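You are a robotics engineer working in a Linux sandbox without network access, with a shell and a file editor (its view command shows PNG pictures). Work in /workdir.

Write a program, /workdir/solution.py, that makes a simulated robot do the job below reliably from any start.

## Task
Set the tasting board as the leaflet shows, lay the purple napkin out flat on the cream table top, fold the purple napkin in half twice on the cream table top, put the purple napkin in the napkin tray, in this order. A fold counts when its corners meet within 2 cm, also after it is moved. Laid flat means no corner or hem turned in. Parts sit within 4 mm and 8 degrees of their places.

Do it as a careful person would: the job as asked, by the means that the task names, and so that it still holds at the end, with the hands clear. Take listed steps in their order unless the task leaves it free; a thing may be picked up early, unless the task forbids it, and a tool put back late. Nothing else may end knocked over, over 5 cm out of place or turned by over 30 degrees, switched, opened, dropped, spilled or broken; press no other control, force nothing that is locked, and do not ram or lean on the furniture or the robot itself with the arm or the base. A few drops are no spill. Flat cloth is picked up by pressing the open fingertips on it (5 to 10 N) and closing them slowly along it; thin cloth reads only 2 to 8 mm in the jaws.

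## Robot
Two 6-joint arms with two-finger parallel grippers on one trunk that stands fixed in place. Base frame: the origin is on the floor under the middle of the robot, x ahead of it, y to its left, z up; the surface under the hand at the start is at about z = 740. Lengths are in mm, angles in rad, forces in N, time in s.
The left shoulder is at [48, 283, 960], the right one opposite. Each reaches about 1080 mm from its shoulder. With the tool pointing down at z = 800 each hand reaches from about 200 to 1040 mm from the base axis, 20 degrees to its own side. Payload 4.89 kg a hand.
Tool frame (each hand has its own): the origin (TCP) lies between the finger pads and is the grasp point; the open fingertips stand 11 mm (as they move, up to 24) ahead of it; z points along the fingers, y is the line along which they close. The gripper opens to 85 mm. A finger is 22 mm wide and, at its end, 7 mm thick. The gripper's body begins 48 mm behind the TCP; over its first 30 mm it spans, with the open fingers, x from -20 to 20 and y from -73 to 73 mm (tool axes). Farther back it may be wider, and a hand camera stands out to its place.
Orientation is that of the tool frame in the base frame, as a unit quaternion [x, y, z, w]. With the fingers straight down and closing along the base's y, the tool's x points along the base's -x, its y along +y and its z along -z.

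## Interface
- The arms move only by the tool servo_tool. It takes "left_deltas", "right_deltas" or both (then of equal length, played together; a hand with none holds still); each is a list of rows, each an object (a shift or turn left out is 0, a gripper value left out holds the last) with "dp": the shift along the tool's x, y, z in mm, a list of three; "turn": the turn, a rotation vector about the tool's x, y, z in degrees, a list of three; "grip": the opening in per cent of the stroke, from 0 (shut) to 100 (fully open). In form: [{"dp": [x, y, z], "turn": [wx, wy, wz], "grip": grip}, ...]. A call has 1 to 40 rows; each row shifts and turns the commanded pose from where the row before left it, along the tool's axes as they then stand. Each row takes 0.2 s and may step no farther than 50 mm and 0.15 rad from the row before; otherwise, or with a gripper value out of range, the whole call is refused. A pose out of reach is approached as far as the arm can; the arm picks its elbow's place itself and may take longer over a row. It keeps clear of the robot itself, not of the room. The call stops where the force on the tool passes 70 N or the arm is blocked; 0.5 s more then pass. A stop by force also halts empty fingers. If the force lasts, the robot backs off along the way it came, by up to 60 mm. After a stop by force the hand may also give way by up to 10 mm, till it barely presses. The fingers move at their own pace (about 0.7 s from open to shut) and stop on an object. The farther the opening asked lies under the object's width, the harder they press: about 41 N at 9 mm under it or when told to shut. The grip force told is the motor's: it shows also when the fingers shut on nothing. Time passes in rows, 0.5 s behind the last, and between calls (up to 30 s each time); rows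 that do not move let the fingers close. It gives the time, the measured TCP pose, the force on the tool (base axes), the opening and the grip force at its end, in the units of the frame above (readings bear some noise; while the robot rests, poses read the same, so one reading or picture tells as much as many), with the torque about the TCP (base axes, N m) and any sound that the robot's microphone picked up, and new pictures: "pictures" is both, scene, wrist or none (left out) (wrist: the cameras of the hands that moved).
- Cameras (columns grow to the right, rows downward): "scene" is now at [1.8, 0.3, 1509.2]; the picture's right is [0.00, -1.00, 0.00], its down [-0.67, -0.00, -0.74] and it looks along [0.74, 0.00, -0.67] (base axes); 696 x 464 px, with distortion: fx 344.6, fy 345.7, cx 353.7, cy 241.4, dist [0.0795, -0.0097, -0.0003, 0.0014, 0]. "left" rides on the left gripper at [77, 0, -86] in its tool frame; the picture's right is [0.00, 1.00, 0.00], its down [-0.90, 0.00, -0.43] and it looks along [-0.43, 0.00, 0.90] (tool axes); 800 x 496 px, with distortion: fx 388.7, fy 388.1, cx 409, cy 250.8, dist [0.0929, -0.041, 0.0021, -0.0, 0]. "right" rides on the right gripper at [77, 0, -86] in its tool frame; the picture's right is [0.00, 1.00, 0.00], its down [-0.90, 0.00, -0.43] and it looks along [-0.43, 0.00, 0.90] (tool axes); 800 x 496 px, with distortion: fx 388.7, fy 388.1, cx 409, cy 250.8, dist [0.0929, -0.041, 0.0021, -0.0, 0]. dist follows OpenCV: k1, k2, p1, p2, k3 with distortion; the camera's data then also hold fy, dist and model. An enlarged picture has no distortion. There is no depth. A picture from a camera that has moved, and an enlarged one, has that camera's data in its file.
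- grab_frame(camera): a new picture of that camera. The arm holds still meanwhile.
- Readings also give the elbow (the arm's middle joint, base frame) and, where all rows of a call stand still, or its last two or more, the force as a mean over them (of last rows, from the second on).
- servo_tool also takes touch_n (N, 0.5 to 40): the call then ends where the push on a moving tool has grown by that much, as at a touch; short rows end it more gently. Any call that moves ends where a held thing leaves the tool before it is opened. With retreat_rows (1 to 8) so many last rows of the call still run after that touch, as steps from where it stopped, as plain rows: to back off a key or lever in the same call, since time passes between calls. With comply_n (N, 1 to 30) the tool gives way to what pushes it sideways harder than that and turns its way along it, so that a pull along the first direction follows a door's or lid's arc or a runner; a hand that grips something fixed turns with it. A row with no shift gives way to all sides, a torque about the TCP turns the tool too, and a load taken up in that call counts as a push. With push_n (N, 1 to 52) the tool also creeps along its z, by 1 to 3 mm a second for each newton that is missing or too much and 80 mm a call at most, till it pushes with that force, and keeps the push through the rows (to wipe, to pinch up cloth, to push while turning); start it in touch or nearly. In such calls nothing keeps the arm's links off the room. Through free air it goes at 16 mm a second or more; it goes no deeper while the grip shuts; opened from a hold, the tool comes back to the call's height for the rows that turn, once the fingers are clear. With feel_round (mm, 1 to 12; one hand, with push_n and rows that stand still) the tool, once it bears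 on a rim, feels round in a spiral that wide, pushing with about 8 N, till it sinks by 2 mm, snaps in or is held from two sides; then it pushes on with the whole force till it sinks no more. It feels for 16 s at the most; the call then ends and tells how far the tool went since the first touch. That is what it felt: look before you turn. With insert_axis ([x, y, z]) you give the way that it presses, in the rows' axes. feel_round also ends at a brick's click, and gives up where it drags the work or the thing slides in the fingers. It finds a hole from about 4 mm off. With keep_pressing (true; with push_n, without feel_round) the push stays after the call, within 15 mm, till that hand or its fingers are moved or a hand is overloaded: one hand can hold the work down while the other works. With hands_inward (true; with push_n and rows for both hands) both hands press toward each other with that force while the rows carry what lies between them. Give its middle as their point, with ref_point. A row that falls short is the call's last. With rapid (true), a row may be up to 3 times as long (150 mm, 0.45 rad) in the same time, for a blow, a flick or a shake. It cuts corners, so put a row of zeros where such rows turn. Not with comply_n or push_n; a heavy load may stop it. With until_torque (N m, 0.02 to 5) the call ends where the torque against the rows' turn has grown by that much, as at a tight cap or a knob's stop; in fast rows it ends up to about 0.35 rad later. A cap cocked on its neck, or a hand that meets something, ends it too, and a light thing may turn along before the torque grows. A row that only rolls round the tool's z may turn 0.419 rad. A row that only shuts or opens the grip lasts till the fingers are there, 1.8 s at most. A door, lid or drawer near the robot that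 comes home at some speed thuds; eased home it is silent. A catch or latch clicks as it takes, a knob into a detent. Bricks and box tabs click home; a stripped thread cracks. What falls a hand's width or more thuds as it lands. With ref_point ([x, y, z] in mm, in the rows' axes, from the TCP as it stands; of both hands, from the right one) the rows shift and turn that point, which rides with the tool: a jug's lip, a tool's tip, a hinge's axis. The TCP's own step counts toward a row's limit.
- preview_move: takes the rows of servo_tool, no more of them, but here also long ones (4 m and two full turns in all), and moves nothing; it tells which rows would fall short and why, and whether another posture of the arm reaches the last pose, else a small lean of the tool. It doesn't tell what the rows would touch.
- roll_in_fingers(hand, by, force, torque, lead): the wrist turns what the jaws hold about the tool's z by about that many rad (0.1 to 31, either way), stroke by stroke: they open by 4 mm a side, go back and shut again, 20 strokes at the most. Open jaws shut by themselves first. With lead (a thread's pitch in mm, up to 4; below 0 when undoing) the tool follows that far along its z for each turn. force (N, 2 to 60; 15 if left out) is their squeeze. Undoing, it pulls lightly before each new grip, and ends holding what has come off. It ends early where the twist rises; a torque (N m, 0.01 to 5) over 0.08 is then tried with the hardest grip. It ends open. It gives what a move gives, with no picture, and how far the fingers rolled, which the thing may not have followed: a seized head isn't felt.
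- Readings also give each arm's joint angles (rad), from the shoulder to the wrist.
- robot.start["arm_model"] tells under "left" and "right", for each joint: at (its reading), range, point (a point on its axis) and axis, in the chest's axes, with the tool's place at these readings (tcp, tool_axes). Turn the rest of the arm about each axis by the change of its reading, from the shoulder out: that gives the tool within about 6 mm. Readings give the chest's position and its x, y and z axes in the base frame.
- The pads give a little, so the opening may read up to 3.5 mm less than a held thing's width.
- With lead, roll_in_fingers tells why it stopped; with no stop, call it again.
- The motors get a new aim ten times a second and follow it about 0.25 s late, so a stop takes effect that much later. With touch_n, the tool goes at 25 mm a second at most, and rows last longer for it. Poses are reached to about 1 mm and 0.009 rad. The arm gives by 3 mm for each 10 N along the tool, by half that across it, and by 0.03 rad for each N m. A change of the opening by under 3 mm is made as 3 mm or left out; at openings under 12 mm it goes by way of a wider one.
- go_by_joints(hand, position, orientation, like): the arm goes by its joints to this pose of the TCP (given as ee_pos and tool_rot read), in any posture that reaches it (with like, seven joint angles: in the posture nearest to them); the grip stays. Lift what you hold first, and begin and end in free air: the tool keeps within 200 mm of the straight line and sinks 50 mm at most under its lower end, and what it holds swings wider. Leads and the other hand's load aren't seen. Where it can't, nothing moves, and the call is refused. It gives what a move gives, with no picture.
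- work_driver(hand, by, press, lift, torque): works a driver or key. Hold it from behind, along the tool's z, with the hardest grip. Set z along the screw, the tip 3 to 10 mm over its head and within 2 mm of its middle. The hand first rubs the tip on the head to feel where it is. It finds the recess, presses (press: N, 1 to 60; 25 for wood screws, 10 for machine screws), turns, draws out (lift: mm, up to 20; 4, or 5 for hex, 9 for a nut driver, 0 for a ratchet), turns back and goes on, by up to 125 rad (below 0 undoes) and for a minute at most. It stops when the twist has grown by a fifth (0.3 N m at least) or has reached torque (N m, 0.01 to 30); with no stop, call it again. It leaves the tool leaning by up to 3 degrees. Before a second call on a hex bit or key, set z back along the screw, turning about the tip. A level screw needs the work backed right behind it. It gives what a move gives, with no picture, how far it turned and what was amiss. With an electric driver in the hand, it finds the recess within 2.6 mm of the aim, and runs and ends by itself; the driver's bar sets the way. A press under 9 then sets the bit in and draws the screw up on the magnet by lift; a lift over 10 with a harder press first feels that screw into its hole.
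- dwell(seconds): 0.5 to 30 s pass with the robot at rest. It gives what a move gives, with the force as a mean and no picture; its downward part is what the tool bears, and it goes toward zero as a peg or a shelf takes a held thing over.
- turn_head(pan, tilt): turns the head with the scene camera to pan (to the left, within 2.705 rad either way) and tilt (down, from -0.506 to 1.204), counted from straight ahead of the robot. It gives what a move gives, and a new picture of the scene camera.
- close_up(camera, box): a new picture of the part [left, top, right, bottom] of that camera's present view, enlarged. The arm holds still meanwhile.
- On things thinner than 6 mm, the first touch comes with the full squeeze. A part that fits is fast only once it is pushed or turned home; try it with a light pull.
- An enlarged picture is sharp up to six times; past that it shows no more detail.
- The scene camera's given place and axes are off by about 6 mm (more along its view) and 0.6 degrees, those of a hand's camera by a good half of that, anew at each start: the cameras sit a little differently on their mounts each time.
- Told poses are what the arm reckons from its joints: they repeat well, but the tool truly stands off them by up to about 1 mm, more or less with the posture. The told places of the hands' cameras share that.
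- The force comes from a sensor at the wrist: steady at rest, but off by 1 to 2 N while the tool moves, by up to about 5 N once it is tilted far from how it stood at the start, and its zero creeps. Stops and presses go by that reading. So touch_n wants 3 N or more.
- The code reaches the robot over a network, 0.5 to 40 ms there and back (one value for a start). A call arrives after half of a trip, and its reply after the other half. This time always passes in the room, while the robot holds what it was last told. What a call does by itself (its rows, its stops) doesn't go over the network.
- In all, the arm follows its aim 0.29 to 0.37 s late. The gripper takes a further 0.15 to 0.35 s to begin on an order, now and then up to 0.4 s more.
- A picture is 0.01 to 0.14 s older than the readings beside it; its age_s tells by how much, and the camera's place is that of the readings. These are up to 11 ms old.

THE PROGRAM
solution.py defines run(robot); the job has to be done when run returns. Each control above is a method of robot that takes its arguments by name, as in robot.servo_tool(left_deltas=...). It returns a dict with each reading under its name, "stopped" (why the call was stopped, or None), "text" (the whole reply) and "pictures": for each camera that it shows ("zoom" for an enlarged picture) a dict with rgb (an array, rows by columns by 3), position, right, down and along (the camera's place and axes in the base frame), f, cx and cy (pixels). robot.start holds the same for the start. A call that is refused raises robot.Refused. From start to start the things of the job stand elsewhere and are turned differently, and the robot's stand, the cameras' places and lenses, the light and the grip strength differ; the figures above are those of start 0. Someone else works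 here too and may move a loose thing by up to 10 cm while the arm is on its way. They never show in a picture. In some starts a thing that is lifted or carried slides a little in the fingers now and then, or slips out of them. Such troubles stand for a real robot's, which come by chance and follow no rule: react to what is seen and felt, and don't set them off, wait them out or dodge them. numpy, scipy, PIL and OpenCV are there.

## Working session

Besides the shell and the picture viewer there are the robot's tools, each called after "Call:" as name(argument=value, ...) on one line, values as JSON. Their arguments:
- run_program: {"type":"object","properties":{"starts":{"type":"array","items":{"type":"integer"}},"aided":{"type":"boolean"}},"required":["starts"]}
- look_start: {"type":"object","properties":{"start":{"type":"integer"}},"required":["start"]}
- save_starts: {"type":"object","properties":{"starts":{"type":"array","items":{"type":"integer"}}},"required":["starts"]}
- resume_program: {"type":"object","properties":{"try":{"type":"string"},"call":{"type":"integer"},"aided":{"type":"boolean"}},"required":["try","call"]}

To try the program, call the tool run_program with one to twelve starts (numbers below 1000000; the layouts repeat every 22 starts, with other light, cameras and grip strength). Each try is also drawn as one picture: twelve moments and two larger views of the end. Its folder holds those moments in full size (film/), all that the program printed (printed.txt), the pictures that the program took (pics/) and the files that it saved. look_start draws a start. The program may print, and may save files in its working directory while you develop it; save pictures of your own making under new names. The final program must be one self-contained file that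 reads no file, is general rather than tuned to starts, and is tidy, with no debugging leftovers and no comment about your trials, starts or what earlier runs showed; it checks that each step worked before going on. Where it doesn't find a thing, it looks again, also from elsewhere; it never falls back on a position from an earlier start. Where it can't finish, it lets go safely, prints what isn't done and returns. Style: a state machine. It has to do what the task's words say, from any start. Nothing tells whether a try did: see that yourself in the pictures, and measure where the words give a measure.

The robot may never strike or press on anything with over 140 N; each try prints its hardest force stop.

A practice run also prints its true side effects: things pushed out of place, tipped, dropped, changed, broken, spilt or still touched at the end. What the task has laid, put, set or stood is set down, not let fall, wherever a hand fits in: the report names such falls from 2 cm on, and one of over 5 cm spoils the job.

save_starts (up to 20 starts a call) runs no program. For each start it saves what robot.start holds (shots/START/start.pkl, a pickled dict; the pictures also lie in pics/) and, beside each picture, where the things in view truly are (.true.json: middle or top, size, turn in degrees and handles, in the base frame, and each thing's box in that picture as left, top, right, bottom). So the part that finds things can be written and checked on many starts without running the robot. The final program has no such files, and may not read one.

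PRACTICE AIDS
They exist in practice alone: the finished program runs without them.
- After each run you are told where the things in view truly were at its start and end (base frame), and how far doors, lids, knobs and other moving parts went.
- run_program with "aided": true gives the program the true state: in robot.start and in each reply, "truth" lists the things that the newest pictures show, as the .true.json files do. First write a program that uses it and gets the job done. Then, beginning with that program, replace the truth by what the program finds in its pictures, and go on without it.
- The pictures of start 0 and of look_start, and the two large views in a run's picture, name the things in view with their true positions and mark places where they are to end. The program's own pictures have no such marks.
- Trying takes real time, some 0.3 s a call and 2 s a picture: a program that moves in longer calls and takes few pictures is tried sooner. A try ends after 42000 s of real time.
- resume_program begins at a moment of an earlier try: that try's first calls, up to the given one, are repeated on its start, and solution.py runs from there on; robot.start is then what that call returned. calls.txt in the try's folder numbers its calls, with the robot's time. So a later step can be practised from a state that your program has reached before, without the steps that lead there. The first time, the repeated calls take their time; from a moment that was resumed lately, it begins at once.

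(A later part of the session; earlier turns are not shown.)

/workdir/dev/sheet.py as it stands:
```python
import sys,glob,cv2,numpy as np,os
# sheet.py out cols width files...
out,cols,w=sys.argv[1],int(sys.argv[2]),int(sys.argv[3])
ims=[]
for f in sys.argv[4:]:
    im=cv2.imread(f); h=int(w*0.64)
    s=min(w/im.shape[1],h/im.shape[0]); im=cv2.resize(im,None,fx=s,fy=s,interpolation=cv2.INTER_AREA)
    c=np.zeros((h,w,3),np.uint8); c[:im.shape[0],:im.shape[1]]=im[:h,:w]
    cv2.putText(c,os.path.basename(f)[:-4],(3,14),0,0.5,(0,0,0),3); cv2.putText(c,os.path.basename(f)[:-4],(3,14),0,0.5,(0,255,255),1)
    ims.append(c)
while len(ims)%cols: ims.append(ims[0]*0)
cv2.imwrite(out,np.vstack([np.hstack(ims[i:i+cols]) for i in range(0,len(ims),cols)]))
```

View /tmp/chk/flat.png

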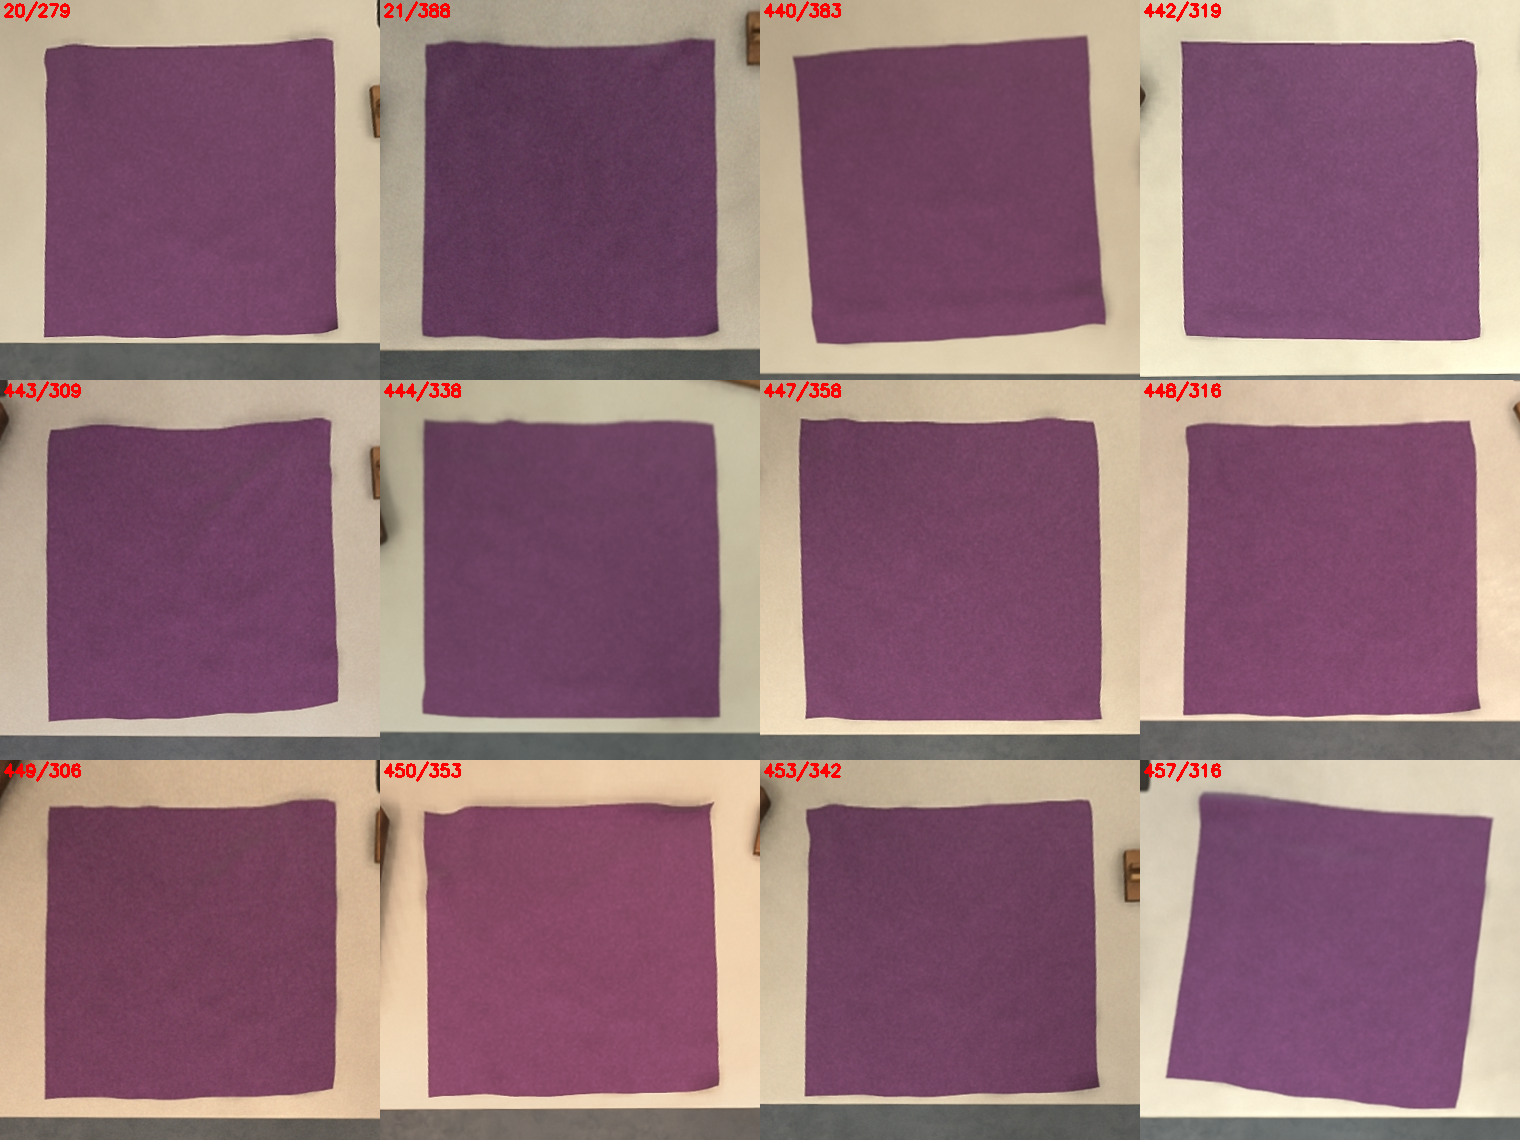

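View /tmp/chk/strip.png

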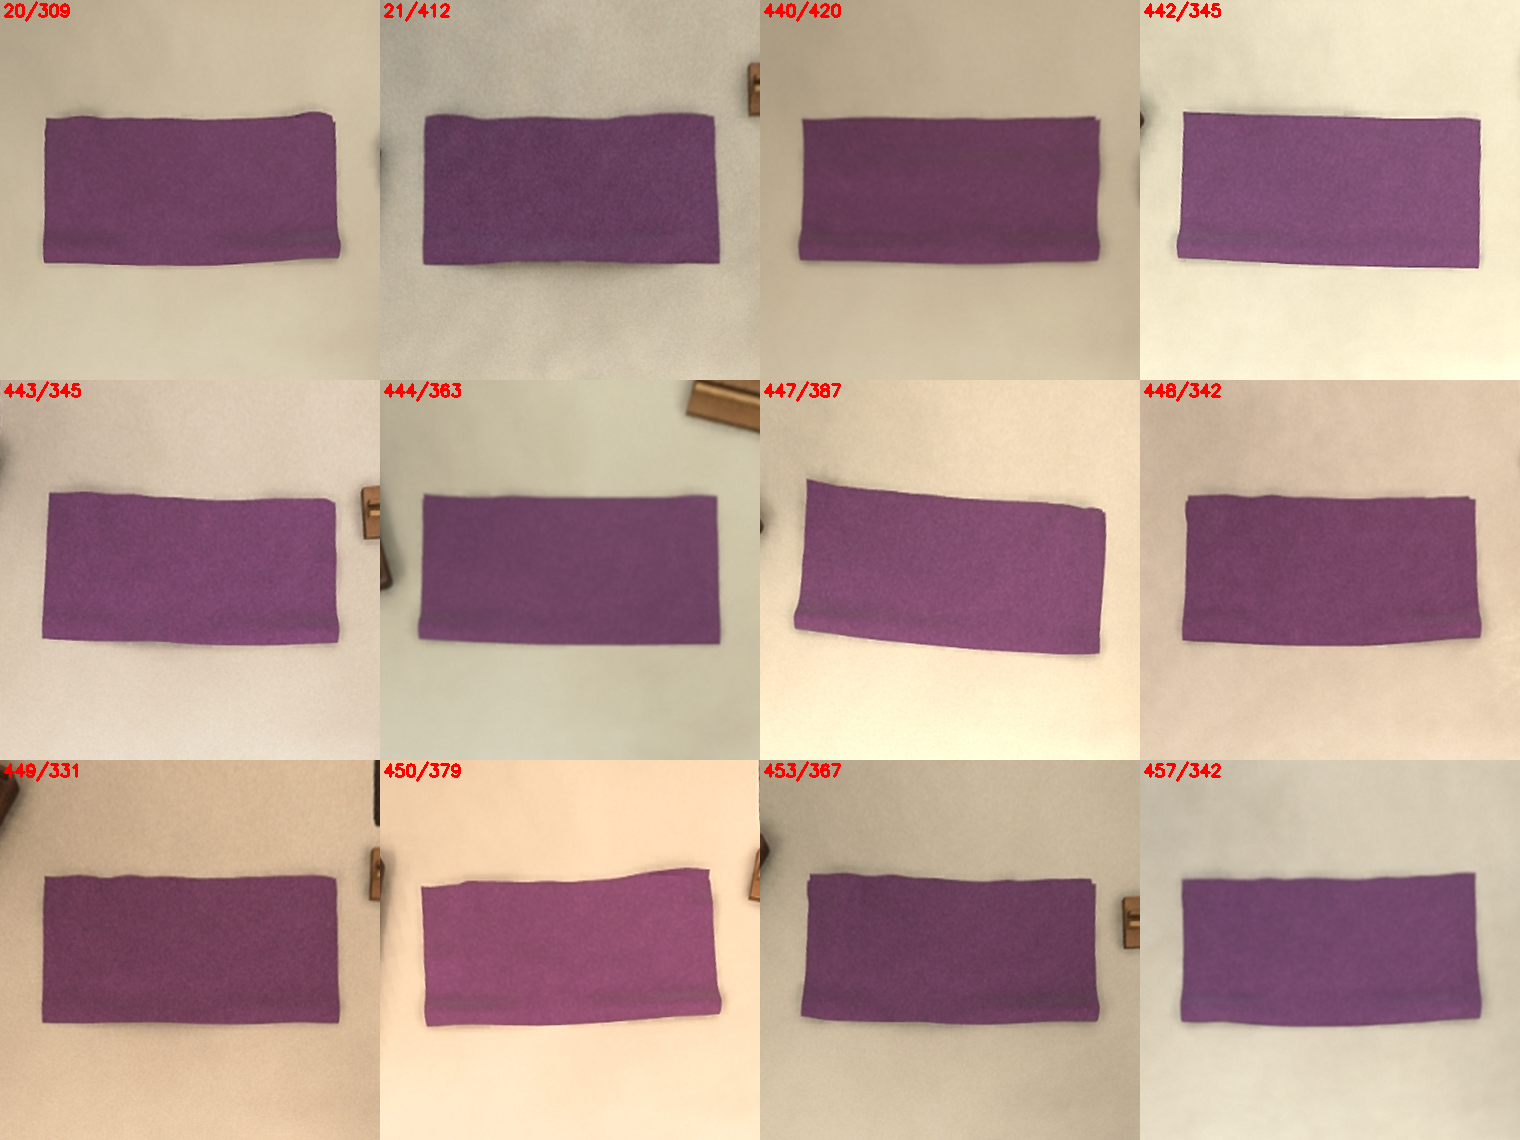

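View /tmp/chk/square.png

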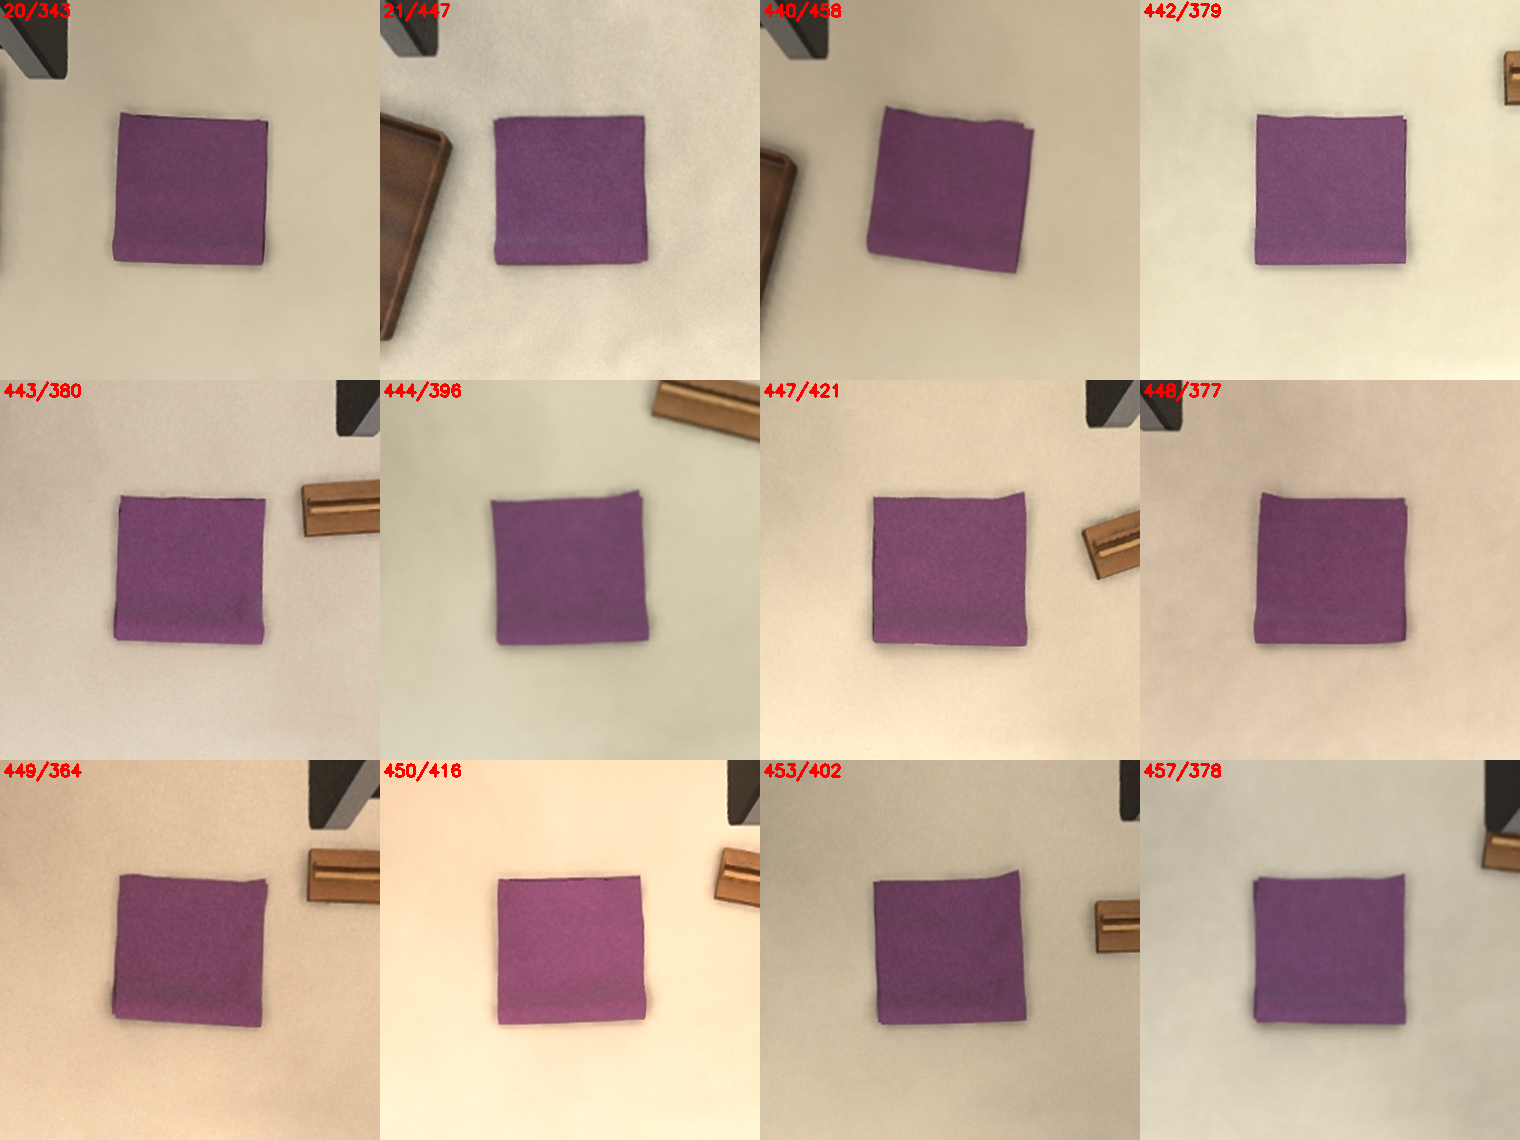

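View /tmp/chk/end.png

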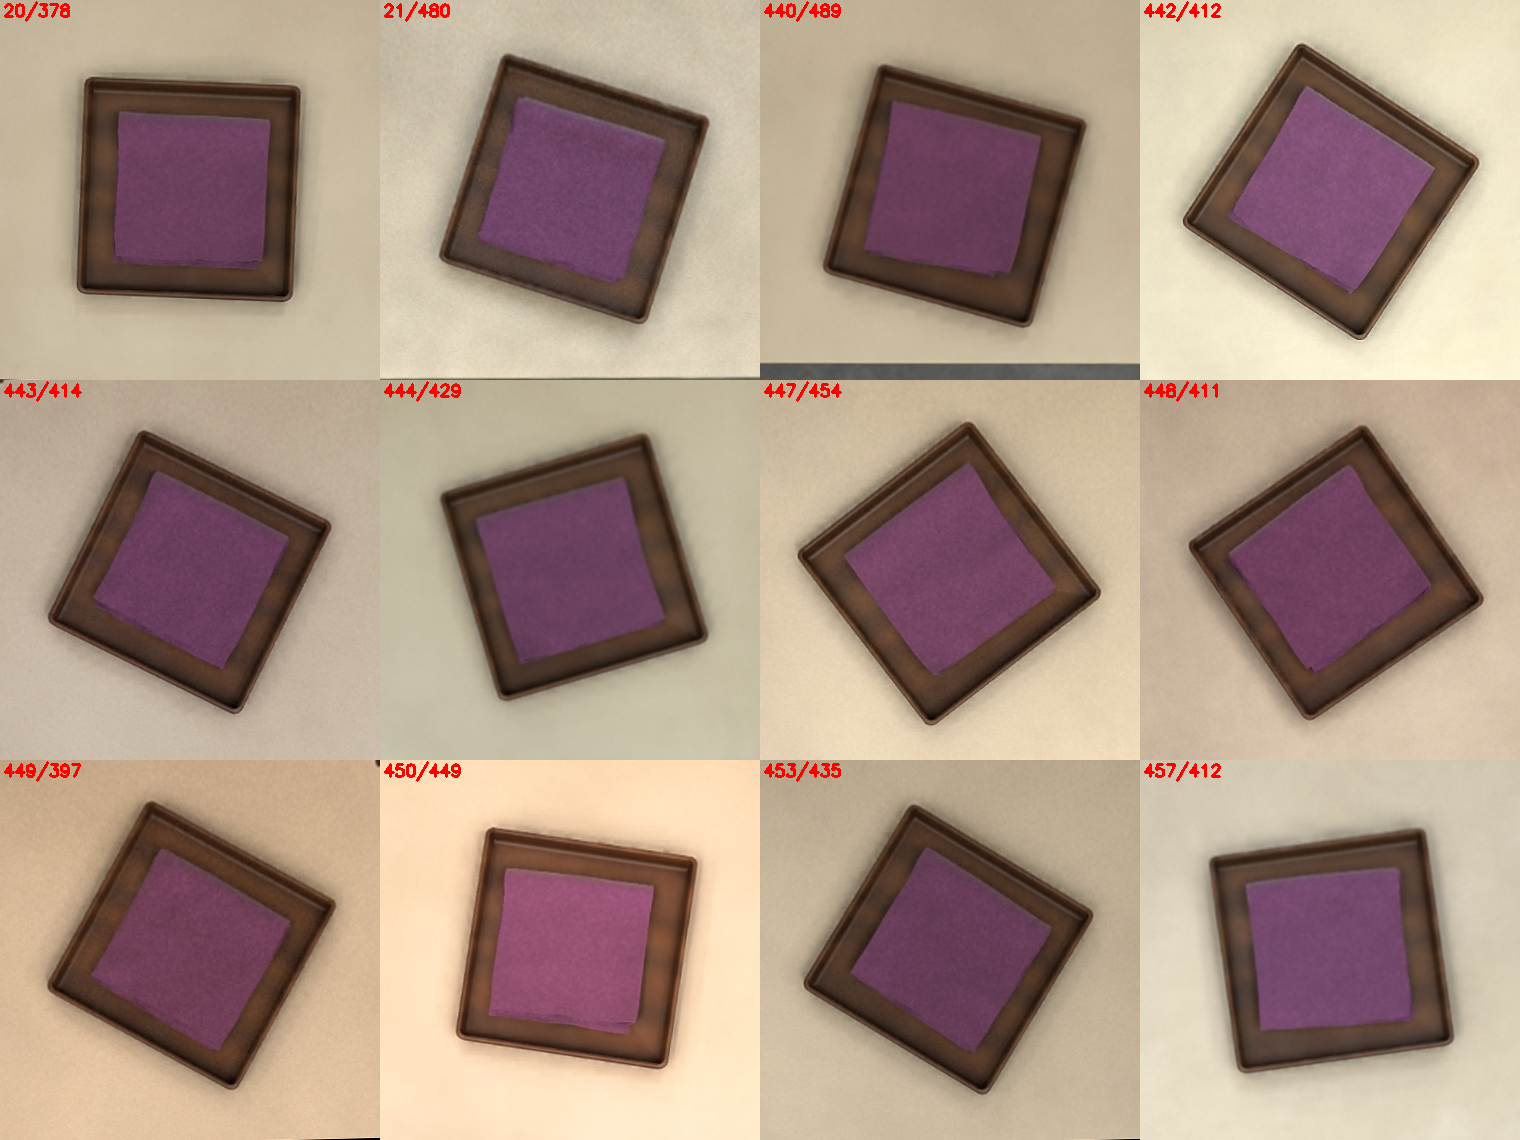

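```bash
cd /workdir; for s in 20 21 440 442 443 444 447 448 449 450 453 457; do echo "== $s: $(ls runs/033_start$s/pics/*.png | xargs -n1 basename | sed 's/.png//; s/_left/L/; s/_right/R/; s/_scene/S/; s/_zoom/Z/' | tr '\n' ' ')"; done; sed -n 1272,1682p solution.py
```

```text
== 20: 000L 000R 000S 003L 006L 008L 011L 015R 017R 020R 022R 026S 027Z 028Z 030R 045R 060R 063R 072R 078R 086R 094R 099R 108R 116R 121R 128R 137R 142R 150R 151R 153R 160R 167R 174R 182R 189R 196R 203R 211R 212R 215L 217L 219L 222L 225R 227R 229R 231R 235L 237L 246L 267L 279L 289L 299L 300R 302L 303R 309L 319L 327L 337L 338R 343L 352L 361L 371L 377L 378L 
== 21: 000L 000R 000S 003L 006L 009L 011L 015R 017R 020R 023R 026S 027Z 028Z 030R 047L 057L 064L 066L 069L 072L 076R 078R 081R 083R 091L 094L 096L 099L 102R 105R 107R 109R 113L 122L 126R 137L 139L 141L 143L 147R 149R 151R 154R 156R 170R 172R 180R 185R 192R 200R 206R 214R 222R 227R 234R 242R 248R 255R 256R 258R 265R 272R 279R 285R 292R 299R 306R 321R 322R 326L 328L 330L 332L 335R 337R 339R 341R 345L 347L 355L 376L 388L 396L 406L 407R 412L 422L 431L 441L 442R 447L 456L 463L 474L 479L 480L 
== 440: 000L 000R 000S 003L 006L 009L 011L 015R 017R 020R 023R 026S 027Z 028Z 030R 046L 057L 061R 076R 079R 088R 094R 102R 111R 116R 124R 132R 138R 146R 154R 159R 170R 171R 174R 180R 188R 195R 203R 209R 216R 223R 229R 230R 233L 236L 238L 240L 243R 245R 248R 250R 253L 255L 264L 273L 282L 303L 313L 321L 330L 348L 357L 365L 374L 383L 394L 404L 413L 414R 420L 429L 439L 448L 449R 452L 453R 458L 465L 473L 483L 488L 489L 
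== 442: 000L 000R 000S 003L 006L 009L 011L 015R 017R 020R 023R 026S 027Z 028Z 031L 042L 046R 062R 065R 074R 079R 094R 103R 109R 117R 126R 131R 139R 147R 153R 161R 162R 164R 171R 178R 185R 193R 200R 207R 214R 222R 223R 226L 228L 230L 232L 236R 238R 240R 242R 246L 248L 257L 278L 299L 307L 319L 329L 339L 340R 345L 355L 363L 373L 374R 379L 388L 395L 406L 411L 412L 
== 443: 000L 000R 000S 003L 006L 008L 011L 015R 017R 020R 022R 026S 027Z 028Z 030R 046R 049R 058R 064R 076R 086R 092R 099R 108R 113R 121R 130R 135R 142R 143R 145R 152R 159R 168L 170L 173L 175L 178R 181R 183R 185R 187R 194R 201R 208R 215R 222R 230R 231R 234L 236L 238L 240L 244R 246R 248R 250R 253R 261R 265L 267L 276L 297L 309L 319L 328L 338L 339R 345L 354L 364L 374L 375R 380L 389L 397L 408L 413L 414L 417R 426R 
== 444: 000L 000R 000S 003L 006L 008L 011L 015R 017R 020R 022R 026S 027Z 028Z 030R 045R 060R 076R 079R 088R 094R 101R 110R 114R 123R 131R 137R 145R 154R 158R 166R 167R 169R 176R 184R 191R 198R 205R 212R 218R 226R 227R 230L 232L 234L 237L 240R 242R 244R 246R 249R 257R 261L 263L 272L 293L 305L 326L 338L 347L 357L 358R 363L 372L 380L 390L 391R 396L 405L 412L 423L 428L 429L 433R 441R 
== 447: 000L 000R 000S 003L 006L 009L 011L 015R 017R 020R 023R 026S 027Z 028Z 030R 045R 055R 058R 073R 076R 085R 091R 107R 116R 121R 130R 138R 144R 151R 159R 163R 178R 194R 195R 197R 204R 210R 217R 225R 231R 239R 246R 262R 263R 266L 268L 270L 272L 276R 278R 280R 282R 285L 288L 297L 305L 326L 347L 358L 368L 378L 379R 381L 382R 387L 397L 405L 415L 416R 421L 430L 437L 448L 453L 454L 
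== 448: 000L 000R 000S 003L 006L 009L 011L 015R 017R 020R 023R 026S 027Z 028Z 031L 041L 045R 061R 064R 073R 079R 088R 091L 094L 096L 099L 102R 105R 107R 109R 112R 114R 116R 124R 130R 138R 147R 152R 159R 167R 173R 189R 190R 192R 199R 207R 213R 221R 227R 234R 241R 248R 249R 252L 255L 257L 259L 262R 264R 266R 269R 272L 274L 283L 304L 316L 326L 336L 337R 342L 352L 361L 371L 372R 377L 386L 394L 405L 410L 411L 
== 449: 000L 000R 000S 003L 006L 008L 011L 015R 017R 020R 022R 025S 026Z 027Z 030R 045R 048R 057R 063R 072R 081R 087R 096R 105R 110R 127R 140R 148R 154R 165R 166R 168R 175R 183R 190R 198R 204R 212R 219R 227R 228R 231L 233L 235L 237L 241R 243R 245R 247R 249R 258R 261L 264L 273L 294L 306L 315L 324L 325R 331L 340L 348L 358L 359R 364L 372L 379L 390L 396L 397L 400R 408R 
== 450: 000L 000R 000S 003L 006L 009L 011L 015R 018R 020R 023R 026S 027Z 028Z 030R 047L 058L 062R 078R 081R 090R 095R 104R 113R 118R 126R 135R 141R 149R 157R 163R 170R 172R 174R 181R 197R 204R 211R 218R 225R 234L 236L 238L 240L 244R 246R 248R 250R 252R 259R 266R 267R 271L 273L 275L 277L 280R 282R 285R 287R 289R 298R 301L 303L 312L 321L 341L 353L 363L 372L 373R 379L 388L 397L 407L 408R 410L 411R 416L 425L 432L 443L 448L 449L 452R 460R 
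== 453: 000L 000R 000S 003L 006L 009L 011L 015R 018R 020R 023R 026S 027Z 028Z 030R 044R 060R 070R 072R 088R 091R 100R 106R 114R 123R 128R 137R 145R 151R 159R 167R 172R 189R 190R 192R 201L 203L 205L 207L 211R 213R 215R 217R 219R 226R 233R 239R 247R 253R 261R 268R 274R 275R 278L 280L 283L 285L 288R 290R 292R 294R 298L 300L 309L 329L 342L 351L 361L 362R 367L 377L 386L 395L 396R 402L 410L 418L 428L 434L 435L 
== 457: 000L 000R 000S 003L 006L 009L 011L 015R 017R 020R 023R 026S 027Z 028Z 030R 045R 055R 058R 072R 075R 084R 089R 097R 106R 111R 120R 128R 134R 141R 149R 155R 163R 164R 166R 173R 180R 187R 194R 203L 205L 207L 210L 213R 215R 217R 219R 222R 228R 236R 242R 249R 250R 253L 255L 257L 259L 263R 265R 267R 269R 272L 275L 284L 304L 316L 326L 336L 337R 342L 352L 362L 371L 372R 378L 386L 395L 405L 411L 412L 
class BoardWork:
    """The states that set the tasting board. Each returns the next state."""

    HOLDS = sorted((Hold(*parts) for parts in product(HANDS[::-1], WEBS, TILTS)),
                   key=lambda hold: abs(hold.tilt) + 0.2 * abs(hold.web))

    def survey(self):
        self.count("look over the table", 30)
        self.scene.survey()
        return self.next_on_board if self.orders else self.read_leaflet

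    def read_leaflet(self):
        self.arms.park(*HANDS)
        back = self.scene.table[0] + TABLE_SIZE[0] / 2 + 70
        for shift in (0, 250, -250, 500, -500):
            wide = View(self.arms.picture("scene"))
            y = self.scene.table[1] + shift
            region = wide.pixels([[back, y + 260, TABLE + 330], [back, y - 260, TABLE + 20]])
            view = self.arms.enlarged("scene", wide, region, 0)
            corners = find_plan(view)
            if corners is not None:
                view = self.arms.enlarged("scene", wide, wide.pixels(view.origin + 1e3 * view.rays(corners)), 25)
                corners = find_plan(view)
            self.orders = None if corners is None else read_plan(view, corners)
            if self.orders:
                return self.next_on_board
        raise Stuck("the leaflet cannot be read")

    def next_on_board(self):
        scene = self.scene
        if not scene.set_signs and not self.board_at_hand():
            return self.clear_place
        if len(scene.set_signs) < len(SEATS):
            return self.look_at_sign
        return self.set_cup if len(scene.set_cups) < len(SEATS) else self.check_board

    # -- bringing the board to the front right, where the hand reaches it and the napkin has room

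    def board_at_hand(self):
        board, table = self.scene.board, self.scene.table
        return board[0] < table[0] - 80 and board[1] < table[1] - 400

    def board_place(self):
        """The place for the board, and the cups that stand in its way."""
        scene, options = self.scene, []
        fixed = scene.blocks("board", *(colour + " cup" for colour in COLOURS))
        for x, y, yaw in product(range(-218, -99, 10), range(-500, -429, 10), range(-110, -69, 10)):
            pose = np.array([scene.table[0] + x, scene.table[1] + y, yaw])
            if gap(placed(rectangle(BOARD_SIZE), pose), scene.table, TABLE_SIZE).max() < -19:
                cups = [colour for colour, place in scene.cups.items() if gap(place, pose, BOARD_SIZE) < CUP_RADIUS + 24]
                room = min(clearance(raised(placed(traced(rectangle(BOARD_SIZE), 15), pose), TABLE), fixed), 35)
                options.append((100 * len(cups) - 20 * room + 0.5 * y + 0.1 * x + abs(yaw + 90), pose, cups))
        return min(options, key=lambda option: option[0])[1:]

    def clear_place(self):
        scene = self.scene
        place, cups = self.board_place()
        if not cups:
            return self.fetch_board
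        self.count("make room for the board", 10)
        colour = cups[0]
        blocks = scene.blocks(colour + " cup") + [Block(place, BOARD_SIZE, 0, BOARD_TOP)]
        spot = scene.free_spots(scene.cups[colour], 66, blocks)[0]
        held = self.take_cup(colour)
        if held is None:
            return self.survey
        target = held.at(spot)
        if not self.carry(target, CUP_HEIGHT - self.CUP_DIP, 45, colour + " cup"):
            return self.lost
        self.lower(target, 22)
        self.let_go(62, 35)
        scene.cups[colour] = spot
        return self.clear_place

    def take_board(self, hold):
        """Look at the board from close by and grip it; tells whether the hand holds it."""
        arms, scene, hand = self.arms, self.scene, hold.hand
        arms.park(other(hand))
        grip, = board_hands([scene.board], hold)
        above = hand_pose(grip.tip[:2] - [40, 0], grip.tip[2] + 110, grip.yaw)
        arms.travel({hand: within_reach(hand, above)}, grip=STROKE)
        if not scene.see_board(hand):
            return False
        grip, = board_hands([scene.board], hold)
        arms.move(hand, within_reach(hand, grip.at(z=FREE_HEIGHT)), grip.at(z=grip.tip[2] + 25), grip=WEBS[hold.web])
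        arms.settle(hand, grip.at(z=grip.tip[2] + 25))
        if arms.reach(hand, grip, 8):
            arms.grip(hand, 0)
            if arms.holds(hand, *((12, 23) if abs(hold.web) > 100 else (26, 42))):
                return True
        self.let_go(WEBS[hold.web], 25, hand)
        self.failed_holds.append((hold, scene.board))
        return False

    def usable_holds(self):
        """The holds that have not failed where the board now lies, and those of them that can carry it."""
        failed = [hold for hold, board in self.failed_holds if length(board - self.scene.board) < 12]
        holds = [hold for hold in self.HOLDS if hold not in failed]
        return holds, [hold for hold in holds if hold.hand == "right" and hold.web == 0 and abs(hold.tilt) <= 30]

    def fetch_board(self):
        self.count("bring the board within reach", 14)
        scene = self.scene
        way = board_way(scene.board, self.board_place()[0])
        swept = np.vstack([placed(traced(rectangle(BOARD_SIZE), 20), pose) for pose in board_way(way[0], way[-1], 25)])
        lift = scene.height_over(swept, 15, "board") - TABLE + 16
        hold = next((hold for hold in self.usable_holds()[1] if strain(way, hold, scene.blocks("board"), lift) < 0), None)
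        if hold is None:
            return self.slide_board
        if not self.take_board(hold):
            return self.survey
        path = board_hands(board_way(scene.board, way[-1]), hold, lift)
        if not (self.lead(path[:1], 8) and self.lead(path, 25)):
            return self.lost
        self.lower(path[-1].at(z=path[-1].tip[2] - lift), 15)
        self.let_go(WEBS[hold.web], 25)
        scene.board = way[-1]
        self.arms.travel({"right": hand_pose(scene.board[:2], TABLE + 190)}, grip=STROKE)
        return self.next_on_board if scene.see_board("right") else self.survey

    def slide_board(self):
        scene = self.scene
        plan = plan_slide(scene.board, scene.blocks("board"), scene.table, *self.usable_holds())
        if plan is None:
            return self.drag_board
        hold, way = plan
        if not self.take_board(hold):
            return self.survey
        self.arms.move(hold.hand, *board_hands(board_way(scene.board, way[-1]), hold), step=14)
        self.let_go(WEBS[hold.web], 25, hold.hand)
        scene.board = way[-1]
        above = hand_pose(scene.board[:2] - [120, 0], TABLE + 170)
        self.arms.travel({hold.hand: within_reach(hold.hand, above)}, grip=STROKE)
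        return self.fetch_board if scene.see_board(hold.hand) else self.survey

    def drag_board(self):
        """No grip reaches the board: draw it nearer by a well."""
        self.count("draw the board nearer", 4)
        arms, scene = self.arms, self.scene
        hand, (start, end) = plan_drag(scene.board, scene.blocks("board"), scene.table)
        arms.park(other(hand))
        arms.travel({hand: start.at(z=start.tip[2] + 25)}, grip=0)
        arms.settle(hand, start.at(z=start.tip[2] + 25))
        if arms.reach(hand, start, 6):
            arms.move(hand, end, step=6)
        return self.survey

    # -- what the right hand does with signs and cups

    CUP_DIP, SIGN_DIP = 26.0, 42.0        # how far the fingertips reach down beside them
    CUP_WIDTH = (2 * CUP_RADIUS - 4.5, 2 * CUP_RADIUS + 3)

    def carry(self, target, hanging, margin, name):
        """Take what the hand holds to above the target, no higher than the things on the way ask for."""
        now = self.arms.pose("right")
        poses = [now.toward(target, share) for share in np.linspace(0, 1, int(length(target.tip - now.tip) / 25) + 2)]
        tops = np.array([self.scene.height_over(pose.tip[None], margin + 25, name) for pose in poses])
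        heights = np.maximum.accumulate(np.maximum(tops + hanging + np.where(tops > TABLE, 24, 12), now.tip[2]))
        path = [within_reach("right", pose.at(z=z)) for pose, z in zip(poses, heights)]
        return self.lead(path[:1], 10) and self.lead(path, 28)

    def lead(self, path, step):
        """Move what the right hand holds; tells whether it is still held."""
        width = self.arms.width("right")
        return self.arms.move("right", *path, step=step) and self.arms.holds("right", width - 3, width + 3)

    def lower(self, pose, above, force=4, step=2.5):
        """Go down to the pose, the last part by touch; tells how far above it the hand stopped."""
        start = pose.at(z=min(pose.tip[2] + above, self.arms.pose("right").tip[2]))
        self.arms.move("right", start, step=15)
        self.arms.settle("right", start, 0.4)
        self.arms.move("right", pose.at(z=pose.tip[2] - 4), step=step, touch_n=force)
        return self.arms.pose("right").tip[2] - pose.tip[2]

    def sink(self, seated, nudges):
        """Let the held part down at the pose, then at small shifts from it, until it sinks into its seat."""
        for nudge in nudges:
            short = self.lower(seated.at(seated.tip[:2] + turned(nudge, seated.yaw)), SEAT_DEPTH + 3, step=1.5)
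            if short < 3:
                return True
            if not self.lead([self.arms.pose("right").at(z=seated.tip[2] + SEAT_DEPTH + 3)], 5):
                break
        return False

    def feel_top(self, beside):
        """Touch the board's top with the held part, which may have slid in the fingers, and rise a little.

        Gives the hand's height at which the part is seated.
        """
        self.lower(beside.at(z=beside.tip[2] + SEAT_DEPTH), 24)
        z = self.arms.pose("right").tip[2]
        self.arms.move("right", beside.at(z=z + 3), step=4)
        return z - SEAT_DEPTH

    def over_seat(self, seated, hanging, margin, name):
        """Carry the held part to its seat, wherever the board now is; seated() gives the hand's pose there."""
        for _ in range(3):
            if not self.carry(seated(), hanging, margin, name):
                return False
            if self.scene.see_board("right"):
                return True
            self.scene.search_board()
        raise Stuck("the board cannot be made out")

    def let_go(self, opening, rise, hand="right"):
        self.arms.grip(hand, opening)
        now = self.arms.pose(hand)
        self.arms.move(hand, now.at(z=now.tip[2] + rise), step=15)

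    def set_down(self, hand):
        """Lower whatever the hand still holds until it touches, and let go."""
        arms = self.arms
        if arms.holds(hand, EMPTY, STROKE):
            arms.move(hand, arms.pose(hand).at(z=TABLE + 6), touch_n=5)
        self.let_go(np.clip(arms.width(hand) + 20, 50, STROKE), 40, hand)

    def lost(self):
        """Something has left its place in the fingers: free them and look over the table again."""
        self.set_down("right")
        return self.survey

    def best_grip(self, place, z, yaws, opening, name):
        """The most upright grip with one of these yaws that the arm reaches and the fingers have room for."""
        blocks, options = self.scene.blocks(name), []
        for yaw, tilt in product(yaws, (0, 6, -6, 12, -12, 18, -18, 25, -25)):
            pose = hand_pose(place, z, yaw, tilt * along(yaw))
            if overreach("right", pose.at(z=z + 35)) < -2:
                room = clearance(hand_points(pose, opening), blocks)
                options.append((abs(tilt) + 0.03 * abs(yaw) - 4 * min(room, 12), pose))
        if not options:
            raise Stuck("the " + name + " is out of reach")
        return min(options, key=lambda option: option[0])[1]

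    def take_cup(self, colour):
        """Look at a cup from above and grip it; gives the hand's pose, or None."""
        arms, scene = self.arms, self.scene
        arms.park("left")
        z = TABLE + CUP_HEIGHT - self.CUP_DIP
        grip = self.best_grip(scene.cups[colour], z, range(-90, 91, 10), 66, colour + " cup")
        arms.travel({"right": within_reach("right", grip.at(z=FREE_HEIGHT))}, grip=STROKE)
        if not scene.see_cup("right", colour):
            return None
        grip = grip.at(scene.cups[colour])
        arms.move("right", grip.at(z=z + 30), grip=66, step=25)
        arms.settle("right", grip.at(z=z + 30))
        if arms.reach("right", grip, 5):
            arms.grip("right", 2 * CUP_RADIUS - 6.5)
            if arms.holds("right", *self.CUP_WIDTH):
                return grip
        self.let_go(66, 35)
        return None

    def next_sign(self):
        """The seat and colour of the sign to set now. One that could not be made out waits for the others."""
        return min((pair for pair in zip(SEATS, self.orders[0]) if pair[0] not in self.scene.set_signs),
                   key=lambda pair: self.tries[pair[1]])

    def look_at_sign(self):
        self.count("set the signs", 30)
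        scene, (_, colour) = self.scene, self.next_sign()
        self.arms.park("left")
        if colour in scene.strays:
            return self.recover_sign
        sign = scene.signs[colour]
        facing = hand_pose(sign[:2] - turned((0, 25), sign[2]), FREE_HEIGHT, sign[2] + 90)
        self.arms.travel({"right": within_reach("right", facing)}, grip=STROKE)
        return self.set_sign if scene.see_sign("right", colour) else self.survey

    def recover_sign(self):
        """A stray sign that stands free is taken as it is. Any other is first stood up on the table."""
        scene, (_, colour) = self.scene, self.next_sign()
        name, sign = colour + " sign", scene.see_stray(colour)
        if sign is None:
            self.tries[colour] += 1
            return self.survey
        pose = np.r_[sign.centre[:2], nearest(heading(sign.axes[0]), -90), sign.centre[2] - SIGN_HEIGHT / 2 + 2]
        if sign.axes[2, 2] > 0.97 and scene.height_over(placed(rectangle((22, 36)), pose), 3, name) < pose[3] + 12:
            scene.signs[colour] = pose
            return self.set_sign
        blocks = scene.blocks(name)
        for pinch, before, after in plan_raising(sign, blocks, scene.free_spots(pose[:2], 80, blocks)[:400:2]):
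            if not self.shift_sign(pinch.on(before), pinch.on(after), pinch.width, name):
                return self.lost
            scene.strays[colour] = after.centre[:2]
        return self.look_at_sign

    def shift_sign(self, start, end, width, name):
        """Pinch a sign at one pose and set it down at the other; tells whether it stayed in the fingers."""
        arms = self.arms
        arms.travel({"right": start.at(z=start.tip[2] + 30)}, grip=width + PINCH_PLAY)
        if self.lower(start.at(z=start.tip[2] + 2), 14) > -3.5:
            arms.servo({"right": [{"dp": [0, 0, -2]}]})
        arms.grip("right", 0)
        if not (arms.holds("right", width - 4, width + 3) and self.carry(end, SIGN_HEIGHT, 45, name)):
            return False
        self.lower(end.at(z=end.tip[2] - 4), 20)
        self.let_go(width + PINCH_PLAY + 4, 40)
        return True

    def set_sign(self):
        arms, scene, (seat, colour) = self.arms, self.scene, self.next_sign()
        sign = scene.signs.pop(colour)
        scene.strays[colour] = sign[:2]
        turn = wrap(scene.board[2] - sign[2])
        yaws = [yaw for yaw in (sign[2], sign[2] + 180) if abs(nearest(yaw + turn, 0, 360)) < 150]
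        grip = self.best_grip(sign[:2], sign[3] + SIGN_HEIGHT - self.SIGN_DIP, yaws, 24, colour + " sign")
        above = grip.at(z=grip.tip[2] + self.SIGN_DIP + 7)
        arms.move("right", within_reach("right", grip.at(z=FREE_HEIGHT)), above, grip=24)
        arms.settle("right", above)
        if arms.reach("right", grip, 5):
            arms.settle("right", grip)
            arms.grip("right", 0)
        if not arms.holds("right", 1, 7):
            return self.lost

        def in_slot(aside=0.0):
            slot = scene.seat(seat, SLOT_LINE - aside)
            turn = wrap(slot[2] - sign[2])
            yaw = nearest(grip.yaw + turn, 0, 360)
            return hand_pose(slot[:2] + aside * along(yaw), BOARD_TOP - SEAT_DEPTH + SIGN_HEIGHT - self.SIGN_DIP,
                             yaw, turned(grip.lean, turn))

        if not (self.lead([grip.at(z=grip.tip[2] + 14)], 5)
                and self.over_seat(in_slot, SIGN_HEIGHT - self.SIGN_DIP, 30, colour + " sign")
                and self.insert_sign(seat, in_slot(8.0))):
            return self.lost
        self.let_go(24, self.SIGN_DIP + 10)
        del scene.strays[colour]
        scene.set_signs[seat] = colour
        return self.look_at_sign if len(scene.set_signs) < len(SEATS) else self.check_board

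    def insert_sign(self, seat, beside):
        """Hold the sign beside its slot, see the way from there and sink it in; False if it is lost."""
        arms, scene = self.arms, self.scene
        for nudges in (((0, 0), (0, 0.7), (0, -0.7)), ((0, 0), (0.9, 0), (-0.9, 0)), ((0, 0), (0, 1.4), (0, -1.4))):
            z = self.feel_top(beside)
            view, tip = arms.look("right"), arms.pose("right").tip
            way = way_to_slot(view, scene.seat(seat, SLOT_LINE), raised(tip, BOARD_TOP + tip[2] - z - SEAT_DEPTH))
            if arms.holds("right", 1, 7) and self.sink(beside.at(tip[:2] + way, z), nudges):
                return True
            if not arms.holds("right", 1, 7):
                return False
        raise Stuck("a sign does not go into its slot")

    def set_cup(self):
        self.count("set the cups", 12)
        scene = self.scene
        seat, colour = next(pair for pair in zip(SEATS, self.orders[1]) if pair[0] not in scene.set_cups)
        grip = self.take_cup(colour)
        if grip is None:
            return self.survey
        del scene.cups[colour]

        def in_well():
            well = scene.seat(seat, WELL_LINE)
            yaw = nearest(well[2] + 90, 0)
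            return hand_pose(well[:2], grip.tip[2] + BOARD_TOP - SEAT_DEPTH - TABLE, yaw, turned(grip.lean, yaw - grip.yaw))

        if not (self.over_seat(in_well, CUP_HEIGHT - self.CUP_DIP, 45, colour + " cup") and self.insert_cup(in_well())):
            return self.lost
        self.let_go(60, self.CUP_DIP + 15)
        scene.set_cups[seat] = colour
        return self.next_on_board

    def insert_cup(self, seated):
        """Let the cup down into its well, feeling for it if it meets the rim; False if it is lost."""
        short = self.lower(seated, SEAT_DEPTH + 22, step=3)
        if short < 3:
            return True
        if not self.lead([seated.at(z=seated.tip[2] + short + SEAT_DEPTH + 3)], 5):
            return False
        z = self.feel_top(seated.at(seated.tip[:2] + turned((0, 7), seated.yaw)))
        nudges = [(0, 0), *(1.5 * along(np.arange(90, 450, 60))), *(2.8 * along(np.arange(0, 360, 45)))]
        if self.sink(seated.at(z=z), nudges) or not self.arms.holds("right", *self.CUP_WIDTH):
            return self.arms.holds("right", *self.CUP_WIDTH)
        raise Stuck("a cup does not go into its well")

    def straighten_sign(self, seat):
        """Shut the fingers on the top of a sign that may lean in its slot."""
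        slot = self.scene.seat(seat, SLOT_LINE)
        grip = hand_pose(slot[:2], BOARD_TOP - SEAT_DEPTH + SIGN_HEIGHT - 16, nearest(slot[2], -80))
        above = grip.at(z=grip.tip[2] + 25)
        self.arms.travel({"right": above}, grip=32)
        self.arms.settle("right", above, 0.4)
        if self.arms.reach("right", grip, 4):
            self.arms.grip("right", 0)
        self.let_go(24, 30)

    def check_board(self):
        """See that what has been set so far is in its place."""
        scene = self.scene
        signs, cups = scene.missing_parts()
        if signs:
            for seat in signs:
                self.straighten_sign(seat)
            signs, cups = scene.missing_parts()
        if signs or cups:
            self.count("set the board", 5)
            for parts, seats in ((scene.set_signs, signs), (scene.set_cups, cups)):
                for seat in seats:
                    del parts[seat]
            return self.survey
        if len(scene.set_cups) < len(SEATS):
            return self.set_cup
        self.done.add(SET)
        scene.survey()
        return self.make_room


# ------------------------------------------------------------------ handling cloth
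```

```bash
cd /workdir; p(){ s=$1; shift; for n in "$@"; do ls runs/033_start$s/pics/${n}_*.png; done; }; python3 dev/sheet.py /tmp/chk/a.png 4 390 $(p 21 026 030 047 057 066 078 081 096 105 107 113 122 126 149 151 156 170 172 306 321)
python3 dev/sheet.py /tmp/chk/b.png 4 390 $(p 443 145 152 159 181 183 187 194 230) $(p 448 079 088 105 107 112 114 116 124)
python3 dev/sheet.py /tmp/chk/c.png 4 390 $(p 450 174 181 197 218 225 246 248 252) $(p 453 172 189 190 192 213 215 219 226) $(p 457 187 194 215 217 222 228 236 249)
```

```text
(no output)
```

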